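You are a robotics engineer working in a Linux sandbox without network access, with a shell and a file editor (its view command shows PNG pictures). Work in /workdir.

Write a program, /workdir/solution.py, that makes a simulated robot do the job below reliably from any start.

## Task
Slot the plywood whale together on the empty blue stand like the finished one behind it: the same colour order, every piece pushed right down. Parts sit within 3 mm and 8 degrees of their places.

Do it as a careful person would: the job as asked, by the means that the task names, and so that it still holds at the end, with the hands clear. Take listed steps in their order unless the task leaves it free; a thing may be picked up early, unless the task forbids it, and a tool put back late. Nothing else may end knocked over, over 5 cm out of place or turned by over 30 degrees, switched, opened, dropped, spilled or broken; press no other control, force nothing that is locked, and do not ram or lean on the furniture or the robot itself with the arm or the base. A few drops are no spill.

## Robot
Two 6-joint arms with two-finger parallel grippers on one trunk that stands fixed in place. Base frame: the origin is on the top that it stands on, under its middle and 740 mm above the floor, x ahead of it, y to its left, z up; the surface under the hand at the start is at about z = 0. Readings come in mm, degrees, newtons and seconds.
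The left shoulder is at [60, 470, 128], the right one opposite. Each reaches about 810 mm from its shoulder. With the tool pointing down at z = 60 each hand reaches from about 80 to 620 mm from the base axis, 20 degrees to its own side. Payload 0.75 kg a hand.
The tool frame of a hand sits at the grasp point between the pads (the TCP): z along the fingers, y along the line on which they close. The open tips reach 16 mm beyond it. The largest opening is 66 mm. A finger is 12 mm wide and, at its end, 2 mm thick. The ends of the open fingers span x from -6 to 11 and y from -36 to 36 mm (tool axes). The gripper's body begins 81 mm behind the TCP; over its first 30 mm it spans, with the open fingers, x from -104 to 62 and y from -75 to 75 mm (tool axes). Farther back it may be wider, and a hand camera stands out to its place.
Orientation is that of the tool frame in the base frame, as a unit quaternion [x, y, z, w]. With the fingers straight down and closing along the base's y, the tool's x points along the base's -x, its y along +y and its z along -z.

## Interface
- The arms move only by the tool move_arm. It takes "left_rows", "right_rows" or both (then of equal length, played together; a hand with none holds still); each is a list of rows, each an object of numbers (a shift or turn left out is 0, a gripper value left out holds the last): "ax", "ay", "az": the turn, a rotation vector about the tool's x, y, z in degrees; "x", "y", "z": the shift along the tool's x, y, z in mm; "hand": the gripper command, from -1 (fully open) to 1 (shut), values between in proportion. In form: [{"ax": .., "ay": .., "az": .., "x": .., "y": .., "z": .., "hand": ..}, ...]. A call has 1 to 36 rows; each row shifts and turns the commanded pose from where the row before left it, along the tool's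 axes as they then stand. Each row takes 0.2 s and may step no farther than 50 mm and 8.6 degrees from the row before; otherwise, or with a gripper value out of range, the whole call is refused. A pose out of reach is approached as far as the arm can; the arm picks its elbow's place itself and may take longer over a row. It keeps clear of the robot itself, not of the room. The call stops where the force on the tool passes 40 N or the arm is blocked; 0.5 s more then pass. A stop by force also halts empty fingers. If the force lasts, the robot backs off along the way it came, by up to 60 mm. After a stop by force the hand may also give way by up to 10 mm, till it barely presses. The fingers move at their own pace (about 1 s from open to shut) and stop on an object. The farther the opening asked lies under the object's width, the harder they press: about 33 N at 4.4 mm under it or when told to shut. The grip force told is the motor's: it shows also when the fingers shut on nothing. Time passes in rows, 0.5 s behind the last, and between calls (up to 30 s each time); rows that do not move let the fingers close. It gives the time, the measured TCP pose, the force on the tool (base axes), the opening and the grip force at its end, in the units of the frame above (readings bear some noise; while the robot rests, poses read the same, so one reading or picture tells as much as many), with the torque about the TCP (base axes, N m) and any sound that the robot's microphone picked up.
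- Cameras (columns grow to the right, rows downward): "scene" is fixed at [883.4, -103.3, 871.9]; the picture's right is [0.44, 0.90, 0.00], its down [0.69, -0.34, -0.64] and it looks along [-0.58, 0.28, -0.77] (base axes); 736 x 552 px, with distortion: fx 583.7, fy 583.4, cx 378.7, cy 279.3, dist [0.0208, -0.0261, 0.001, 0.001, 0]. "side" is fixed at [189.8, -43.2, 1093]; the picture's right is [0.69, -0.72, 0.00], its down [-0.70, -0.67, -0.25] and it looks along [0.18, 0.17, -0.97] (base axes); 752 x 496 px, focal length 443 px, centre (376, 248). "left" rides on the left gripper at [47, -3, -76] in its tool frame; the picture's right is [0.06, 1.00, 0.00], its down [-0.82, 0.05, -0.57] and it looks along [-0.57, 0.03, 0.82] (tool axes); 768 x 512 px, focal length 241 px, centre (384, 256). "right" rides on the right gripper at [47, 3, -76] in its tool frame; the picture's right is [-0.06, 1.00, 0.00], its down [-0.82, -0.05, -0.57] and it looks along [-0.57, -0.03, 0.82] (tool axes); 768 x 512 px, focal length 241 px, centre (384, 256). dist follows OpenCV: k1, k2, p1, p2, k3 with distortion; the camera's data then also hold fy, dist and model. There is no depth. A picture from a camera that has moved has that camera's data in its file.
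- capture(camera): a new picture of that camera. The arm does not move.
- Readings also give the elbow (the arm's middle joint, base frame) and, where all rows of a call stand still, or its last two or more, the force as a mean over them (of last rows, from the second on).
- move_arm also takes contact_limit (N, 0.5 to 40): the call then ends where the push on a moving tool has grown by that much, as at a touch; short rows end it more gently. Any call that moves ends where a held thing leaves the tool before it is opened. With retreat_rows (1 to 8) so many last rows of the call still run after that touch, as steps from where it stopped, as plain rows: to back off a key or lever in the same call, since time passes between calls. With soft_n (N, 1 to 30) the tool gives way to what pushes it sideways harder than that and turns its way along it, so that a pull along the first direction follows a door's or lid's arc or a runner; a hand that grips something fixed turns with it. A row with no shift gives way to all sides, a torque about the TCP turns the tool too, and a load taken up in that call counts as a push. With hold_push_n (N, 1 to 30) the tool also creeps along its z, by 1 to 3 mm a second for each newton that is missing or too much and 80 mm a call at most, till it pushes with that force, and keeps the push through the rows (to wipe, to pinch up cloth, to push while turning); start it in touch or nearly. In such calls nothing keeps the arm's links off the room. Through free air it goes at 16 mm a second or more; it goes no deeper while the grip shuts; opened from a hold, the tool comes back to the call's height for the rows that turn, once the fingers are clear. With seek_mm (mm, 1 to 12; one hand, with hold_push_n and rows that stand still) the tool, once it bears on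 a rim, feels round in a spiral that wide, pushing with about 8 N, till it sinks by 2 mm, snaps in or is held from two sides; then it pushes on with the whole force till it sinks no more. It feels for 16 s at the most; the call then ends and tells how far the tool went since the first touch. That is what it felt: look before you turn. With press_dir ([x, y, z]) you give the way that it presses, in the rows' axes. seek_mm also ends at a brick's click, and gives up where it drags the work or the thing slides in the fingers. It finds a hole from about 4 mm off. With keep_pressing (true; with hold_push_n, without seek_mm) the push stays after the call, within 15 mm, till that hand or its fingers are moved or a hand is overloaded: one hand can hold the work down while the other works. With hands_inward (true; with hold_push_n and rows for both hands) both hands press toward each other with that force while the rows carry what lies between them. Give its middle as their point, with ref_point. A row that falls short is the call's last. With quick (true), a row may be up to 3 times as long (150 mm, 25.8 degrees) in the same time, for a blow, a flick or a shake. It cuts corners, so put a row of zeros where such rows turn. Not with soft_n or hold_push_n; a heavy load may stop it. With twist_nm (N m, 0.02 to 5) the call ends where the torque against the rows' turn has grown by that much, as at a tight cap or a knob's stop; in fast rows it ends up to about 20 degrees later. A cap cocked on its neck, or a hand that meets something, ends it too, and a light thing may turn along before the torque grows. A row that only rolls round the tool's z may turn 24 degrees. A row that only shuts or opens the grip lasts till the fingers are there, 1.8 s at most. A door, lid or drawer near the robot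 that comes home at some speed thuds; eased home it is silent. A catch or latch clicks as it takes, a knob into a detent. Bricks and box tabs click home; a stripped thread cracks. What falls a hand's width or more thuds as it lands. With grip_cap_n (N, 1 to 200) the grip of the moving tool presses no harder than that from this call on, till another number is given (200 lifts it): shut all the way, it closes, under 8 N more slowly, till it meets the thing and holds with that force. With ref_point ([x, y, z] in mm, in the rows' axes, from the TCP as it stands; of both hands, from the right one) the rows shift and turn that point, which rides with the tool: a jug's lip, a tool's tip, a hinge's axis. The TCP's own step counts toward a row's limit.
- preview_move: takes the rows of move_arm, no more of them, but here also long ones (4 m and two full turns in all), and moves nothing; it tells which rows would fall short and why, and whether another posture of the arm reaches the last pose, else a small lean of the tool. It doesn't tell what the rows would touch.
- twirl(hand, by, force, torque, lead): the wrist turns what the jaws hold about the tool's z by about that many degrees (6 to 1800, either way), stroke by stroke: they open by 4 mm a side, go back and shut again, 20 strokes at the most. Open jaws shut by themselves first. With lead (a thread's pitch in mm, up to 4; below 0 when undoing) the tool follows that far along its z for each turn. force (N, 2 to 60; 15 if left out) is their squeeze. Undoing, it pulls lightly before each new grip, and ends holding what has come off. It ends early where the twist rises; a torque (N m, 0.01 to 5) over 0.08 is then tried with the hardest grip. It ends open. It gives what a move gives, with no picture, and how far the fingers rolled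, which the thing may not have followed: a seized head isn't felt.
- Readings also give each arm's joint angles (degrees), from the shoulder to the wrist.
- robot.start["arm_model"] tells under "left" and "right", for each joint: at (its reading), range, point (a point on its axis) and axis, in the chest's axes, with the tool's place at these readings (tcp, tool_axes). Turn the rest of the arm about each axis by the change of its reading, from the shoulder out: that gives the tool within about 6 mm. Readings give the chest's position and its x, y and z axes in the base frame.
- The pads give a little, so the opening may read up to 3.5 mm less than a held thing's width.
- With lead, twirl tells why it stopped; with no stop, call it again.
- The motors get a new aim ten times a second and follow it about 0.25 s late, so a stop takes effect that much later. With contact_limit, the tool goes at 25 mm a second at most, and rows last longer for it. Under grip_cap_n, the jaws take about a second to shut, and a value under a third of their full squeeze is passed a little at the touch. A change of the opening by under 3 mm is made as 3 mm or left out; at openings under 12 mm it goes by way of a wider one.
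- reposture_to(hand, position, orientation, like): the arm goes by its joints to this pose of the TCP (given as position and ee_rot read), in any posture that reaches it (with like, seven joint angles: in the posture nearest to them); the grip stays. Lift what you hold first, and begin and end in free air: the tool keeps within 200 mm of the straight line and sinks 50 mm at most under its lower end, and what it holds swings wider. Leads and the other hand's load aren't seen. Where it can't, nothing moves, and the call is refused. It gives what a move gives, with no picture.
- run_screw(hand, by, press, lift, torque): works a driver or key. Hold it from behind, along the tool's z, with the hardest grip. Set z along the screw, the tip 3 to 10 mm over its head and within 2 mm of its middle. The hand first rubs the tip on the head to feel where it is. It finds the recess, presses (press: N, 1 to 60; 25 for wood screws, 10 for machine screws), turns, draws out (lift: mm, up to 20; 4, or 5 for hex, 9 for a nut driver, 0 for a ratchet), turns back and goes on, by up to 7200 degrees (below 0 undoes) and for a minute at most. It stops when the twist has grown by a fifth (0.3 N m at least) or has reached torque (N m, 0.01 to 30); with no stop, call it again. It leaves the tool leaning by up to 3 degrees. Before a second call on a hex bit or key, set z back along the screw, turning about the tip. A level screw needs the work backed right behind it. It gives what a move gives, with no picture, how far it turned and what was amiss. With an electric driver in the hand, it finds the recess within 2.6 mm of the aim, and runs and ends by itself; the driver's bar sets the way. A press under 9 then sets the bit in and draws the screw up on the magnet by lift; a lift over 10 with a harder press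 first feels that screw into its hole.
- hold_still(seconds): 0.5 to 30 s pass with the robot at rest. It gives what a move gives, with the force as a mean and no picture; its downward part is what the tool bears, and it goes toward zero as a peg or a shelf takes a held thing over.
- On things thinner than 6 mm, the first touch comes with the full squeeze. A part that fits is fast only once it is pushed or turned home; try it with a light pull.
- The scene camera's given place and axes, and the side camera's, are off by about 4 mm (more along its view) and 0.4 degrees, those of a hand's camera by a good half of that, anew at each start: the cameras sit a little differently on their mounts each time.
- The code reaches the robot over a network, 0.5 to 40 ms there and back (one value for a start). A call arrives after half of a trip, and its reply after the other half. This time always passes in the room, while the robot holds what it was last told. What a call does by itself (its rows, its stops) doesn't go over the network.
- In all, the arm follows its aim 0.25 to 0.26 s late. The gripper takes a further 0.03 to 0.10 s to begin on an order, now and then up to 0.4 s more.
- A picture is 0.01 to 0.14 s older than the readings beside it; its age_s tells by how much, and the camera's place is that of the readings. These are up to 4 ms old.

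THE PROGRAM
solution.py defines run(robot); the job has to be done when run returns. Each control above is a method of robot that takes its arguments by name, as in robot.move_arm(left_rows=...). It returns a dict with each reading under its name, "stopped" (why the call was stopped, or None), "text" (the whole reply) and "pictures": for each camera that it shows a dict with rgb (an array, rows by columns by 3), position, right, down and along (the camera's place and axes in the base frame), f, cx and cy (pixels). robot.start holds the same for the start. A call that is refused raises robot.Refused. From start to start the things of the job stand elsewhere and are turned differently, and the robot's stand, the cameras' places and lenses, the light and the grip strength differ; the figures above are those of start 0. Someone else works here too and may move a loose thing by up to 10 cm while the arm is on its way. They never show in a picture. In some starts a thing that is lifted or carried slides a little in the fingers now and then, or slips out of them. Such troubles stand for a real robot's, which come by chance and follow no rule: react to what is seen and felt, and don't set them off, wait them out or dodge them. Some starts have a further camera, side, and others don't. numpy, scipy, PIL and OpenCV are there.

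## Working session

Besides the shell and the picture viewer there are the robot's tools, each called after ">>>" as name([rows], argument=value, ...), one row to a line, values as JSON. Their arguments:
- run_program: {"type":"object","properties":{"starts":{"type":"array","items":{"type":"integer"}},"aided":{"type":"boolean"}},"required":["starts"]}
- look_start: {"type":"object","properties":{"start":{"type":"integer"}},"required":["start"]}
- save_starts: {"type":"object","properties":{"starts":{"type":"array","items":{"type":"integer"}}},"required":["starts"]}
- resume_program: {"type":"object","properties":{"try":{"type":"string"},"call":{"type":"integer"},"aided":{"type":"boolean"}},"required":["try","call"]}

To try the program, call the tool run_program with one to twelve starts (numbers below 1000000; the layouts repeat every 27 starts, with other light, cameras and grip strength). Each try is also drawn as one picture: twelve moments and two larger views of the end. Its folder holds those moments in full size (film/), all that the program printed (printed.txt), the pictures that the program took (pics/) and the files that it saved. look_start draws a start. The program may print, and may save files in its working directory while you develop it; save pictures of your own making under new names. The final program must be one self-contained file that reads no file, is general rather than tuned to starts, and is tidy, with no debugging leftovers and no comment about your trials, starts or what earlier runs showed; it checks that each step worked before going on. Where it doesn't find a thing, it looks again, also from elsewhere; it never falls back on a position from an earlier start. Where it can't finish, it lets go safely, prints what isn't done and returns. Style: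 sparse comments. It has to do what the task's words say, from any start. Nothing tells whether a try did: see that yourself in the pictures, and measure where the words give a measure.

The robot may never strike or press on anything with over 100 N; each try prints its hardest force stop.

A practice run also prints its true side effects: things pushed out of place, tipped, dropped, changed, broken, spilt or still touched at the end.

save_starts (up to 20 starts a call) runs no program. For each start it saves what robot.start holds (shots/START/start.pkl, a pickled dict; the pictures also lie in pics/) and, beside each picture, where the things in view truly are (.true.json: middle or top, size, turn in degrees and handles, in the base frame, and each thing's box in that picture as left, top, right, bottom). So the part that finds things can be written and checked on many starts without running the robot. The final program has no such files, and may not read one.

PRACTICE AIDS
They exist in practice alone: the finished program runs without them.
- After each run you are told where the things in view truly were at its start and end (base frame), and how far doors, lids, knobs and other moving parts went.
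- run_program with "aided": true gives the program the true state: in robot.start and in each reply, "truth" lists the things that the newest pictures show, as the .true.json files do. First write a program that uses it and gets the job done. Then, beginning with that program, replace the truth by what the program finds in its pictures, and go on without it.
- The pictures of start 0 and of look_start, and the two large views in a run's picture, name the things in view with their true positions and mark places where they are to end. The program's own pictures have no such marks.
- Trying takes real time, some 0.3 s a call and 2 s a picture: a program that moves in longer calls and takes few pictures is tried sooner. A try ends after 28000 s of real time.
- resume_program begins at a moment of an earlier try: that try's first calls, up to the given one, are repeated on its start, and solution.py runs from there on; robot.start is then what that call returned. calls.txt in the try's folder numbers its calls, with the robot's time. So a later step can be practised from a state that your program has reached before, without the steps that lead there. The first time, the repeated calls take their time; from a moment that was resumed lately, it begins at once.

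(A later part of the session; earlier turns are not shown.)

```bash
cd /workdir && cat > dev/endcheck.py <<'E'
import numpy as np
# stand, body, red, orange, yellow, green, blue, purple, tail, spout: x y z yaw, as reported after run 035
D={
70011:"260 80 12 89;260 89 78 89;259 13 95 -91;259 41 94 88;260 69 92 89;260 97 88 -91;261 125 82 89;261 153 77 88;262 209 147 89;258 -17 137 88",
70310:"153 9 12 -92;152 0 78 -92;155 75 95 -92;154 47 94 88;153 19 92 -92;152 -9 88 -92;151 -37 82 -92;150 -65 77 88;147 -121 147 88;157 105 137 -92",
70609:"197 -17 12 91;197 -8 78 91;199 -83 95 -89;198 -55 94 91;197 -27 92 91;197 1 88 -89;196 29 82 91;195 56 77 91;194 112 147 -89;200 -113 137 -89",
70907:"349 77 12 71;351 86 78 71;328 14 95 72;336 41 94 71;345 67 92 72;354 93 88 -108;363 120 82 72;372 147 77 -108;390 200 147 -108;318 -14 137 72",
71206:"226 -68 12 81;228 -59 78 81;216 -133 95 81;220 -106 94 -99;224 -78 92 -99;229 -50 88 82;233 -23 82 81;238 5 77 81;247 60 147 81;211 -163 137 81",
71505:"317 -128 12 -90;317 -137 78 -90;317 -62 95 90;318 -90 94 90;317 -117 92 -90;317 -145 88 90;317 -173 82 -89;317 -201 77 90;317 -257 147 -91;318 -32 137 90",
71804:"277 51 12 -71;280 42 78 -71;255 113 95 -71;264 87 94 109;273 60 92 109;282 34 88 -70;292 8 82 109;300 -19 77 -71;319 -72 147 -71;246 142 137 109",
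72102:"335 57 12 71;338 66 78 71;313 -5 95 -109;322 21 94 70;331 48 92 -109;340 74 88 71;350 100 82 71;359 127 77 70;377 180 147 71;303 -33 137 71",
72401:"264 76 12 -86;264 67 78 -86;259 142 95 -86;261 114 94 94;263 86 92 -85;265 58 88 95;267 30 82 94;269 3 77 -84;274 -53 147 -86;257 172 137 94",
72705:"250 82 12 97;249 91 78 97;258 17 95 -83;255 44 94 96;251 72 92 96;248 100 88 -82;244 128 82 -84;241 155 77 97;234 211 147 97;262 -13 137 97",
73004:"240 125 12 93;239 134 78 93;243 59 95 92;242 87 94 94;240 115 92 94;238 143 88 -87;237 171 82 93;236 199 77 93;232 255 147 -87;245 29 137 93",
73303:"276 46 12 79;278 54 78 79;263 -19 95 79;269 8 94 79;274 35 92 78;280 63 88 -100;285 90 82 79;290 118 77 -101;302 173 147 -101;257 -49 137 79"}
along=np.array([16.1,-59.3,-31.4,-3.5,24.4,52.3,80.3,135.8,-89.1])-6.6
z=np.array([78,95,94,92,88,82,77,147,137])
for k,s in D.items():
    a=np.array([r.split() for r in s.split(';')],float); t=np.radians(a[0,3])
    want=np.c_[a[0,0]+along*np.cos(t),a[0,1]+along*np.sin(t),z]
    print(k,'worst mm %.1f'%np.linalg.norm(a[1:,:3]-want,axis=1).max(),'worst deg',abs((a[1:,3]-a[0,3]+90)%180-90).max())
E
python3 dev/endcheck.py; cmp solution.py runs/035_start70011/solution.py && echo "final file = tried file"
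```

```text
70011 worst mm 1.4 worst deg 1.0
70310 worst mm 1.7 worst deg 0.0
70609 worst mm 1.4 worst deg 0.0
70907 worst mm 1.4 worst deg 1.0
71206 worst mm 0.9 worst deg 1.0
71505 worst mm 1.0 worst deg 1.0
71804 worst mm 1.0 worst deg 1.0
72102 worst mm 1.0 worst deg 1.0
72401 worst mm 1.0 worst deg 2.0
72705 worst mm 0.8 worst deg 1.0
73004 worst mm 1.6 worst deg 1.0
73303 worst mm 1.4 worst deg 1.0
final file = tried file
```

View /workdir/runs/035_start70310/film.png

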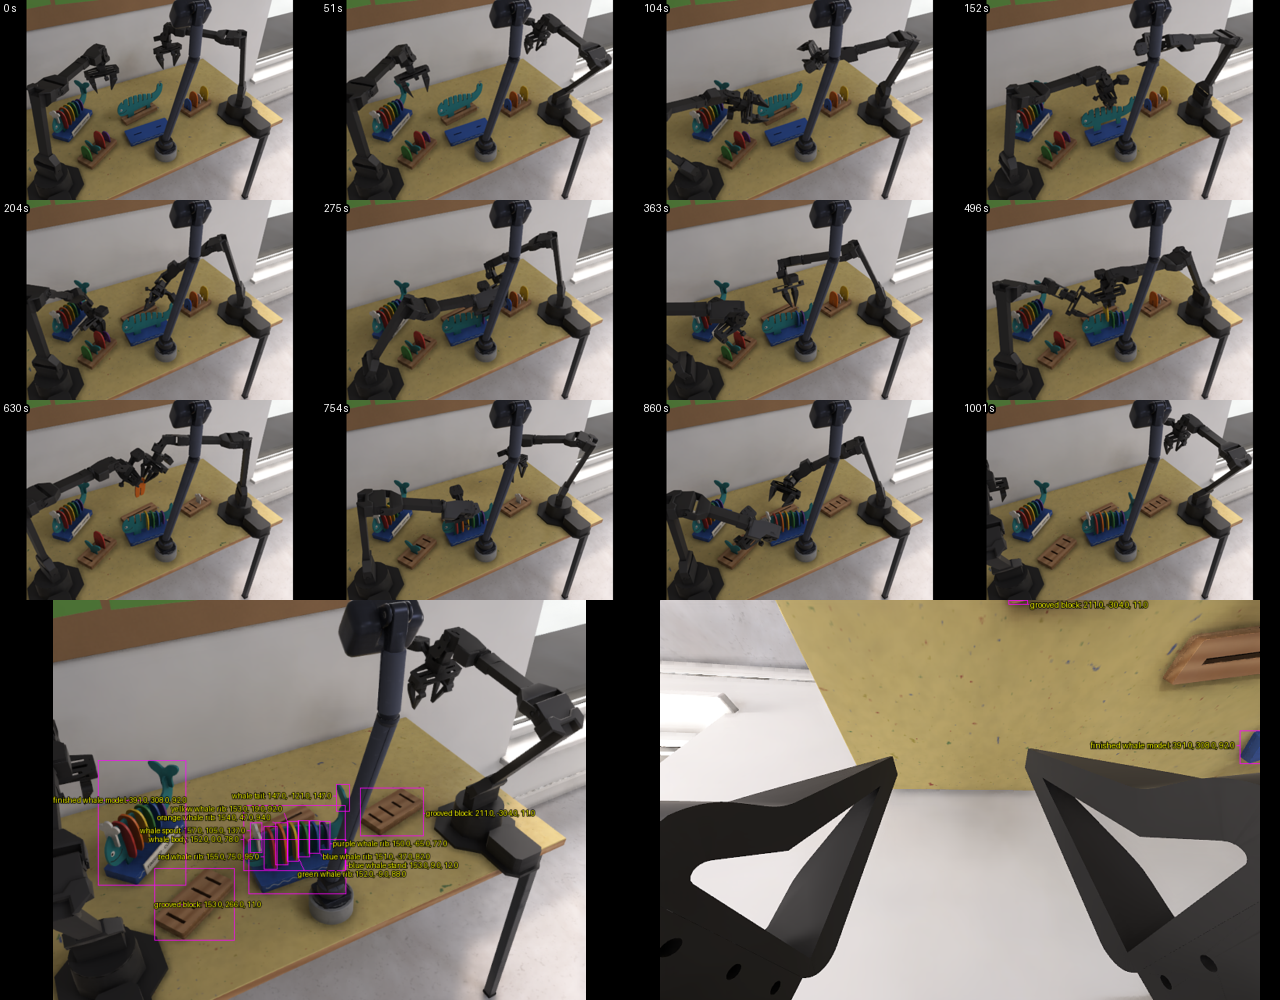

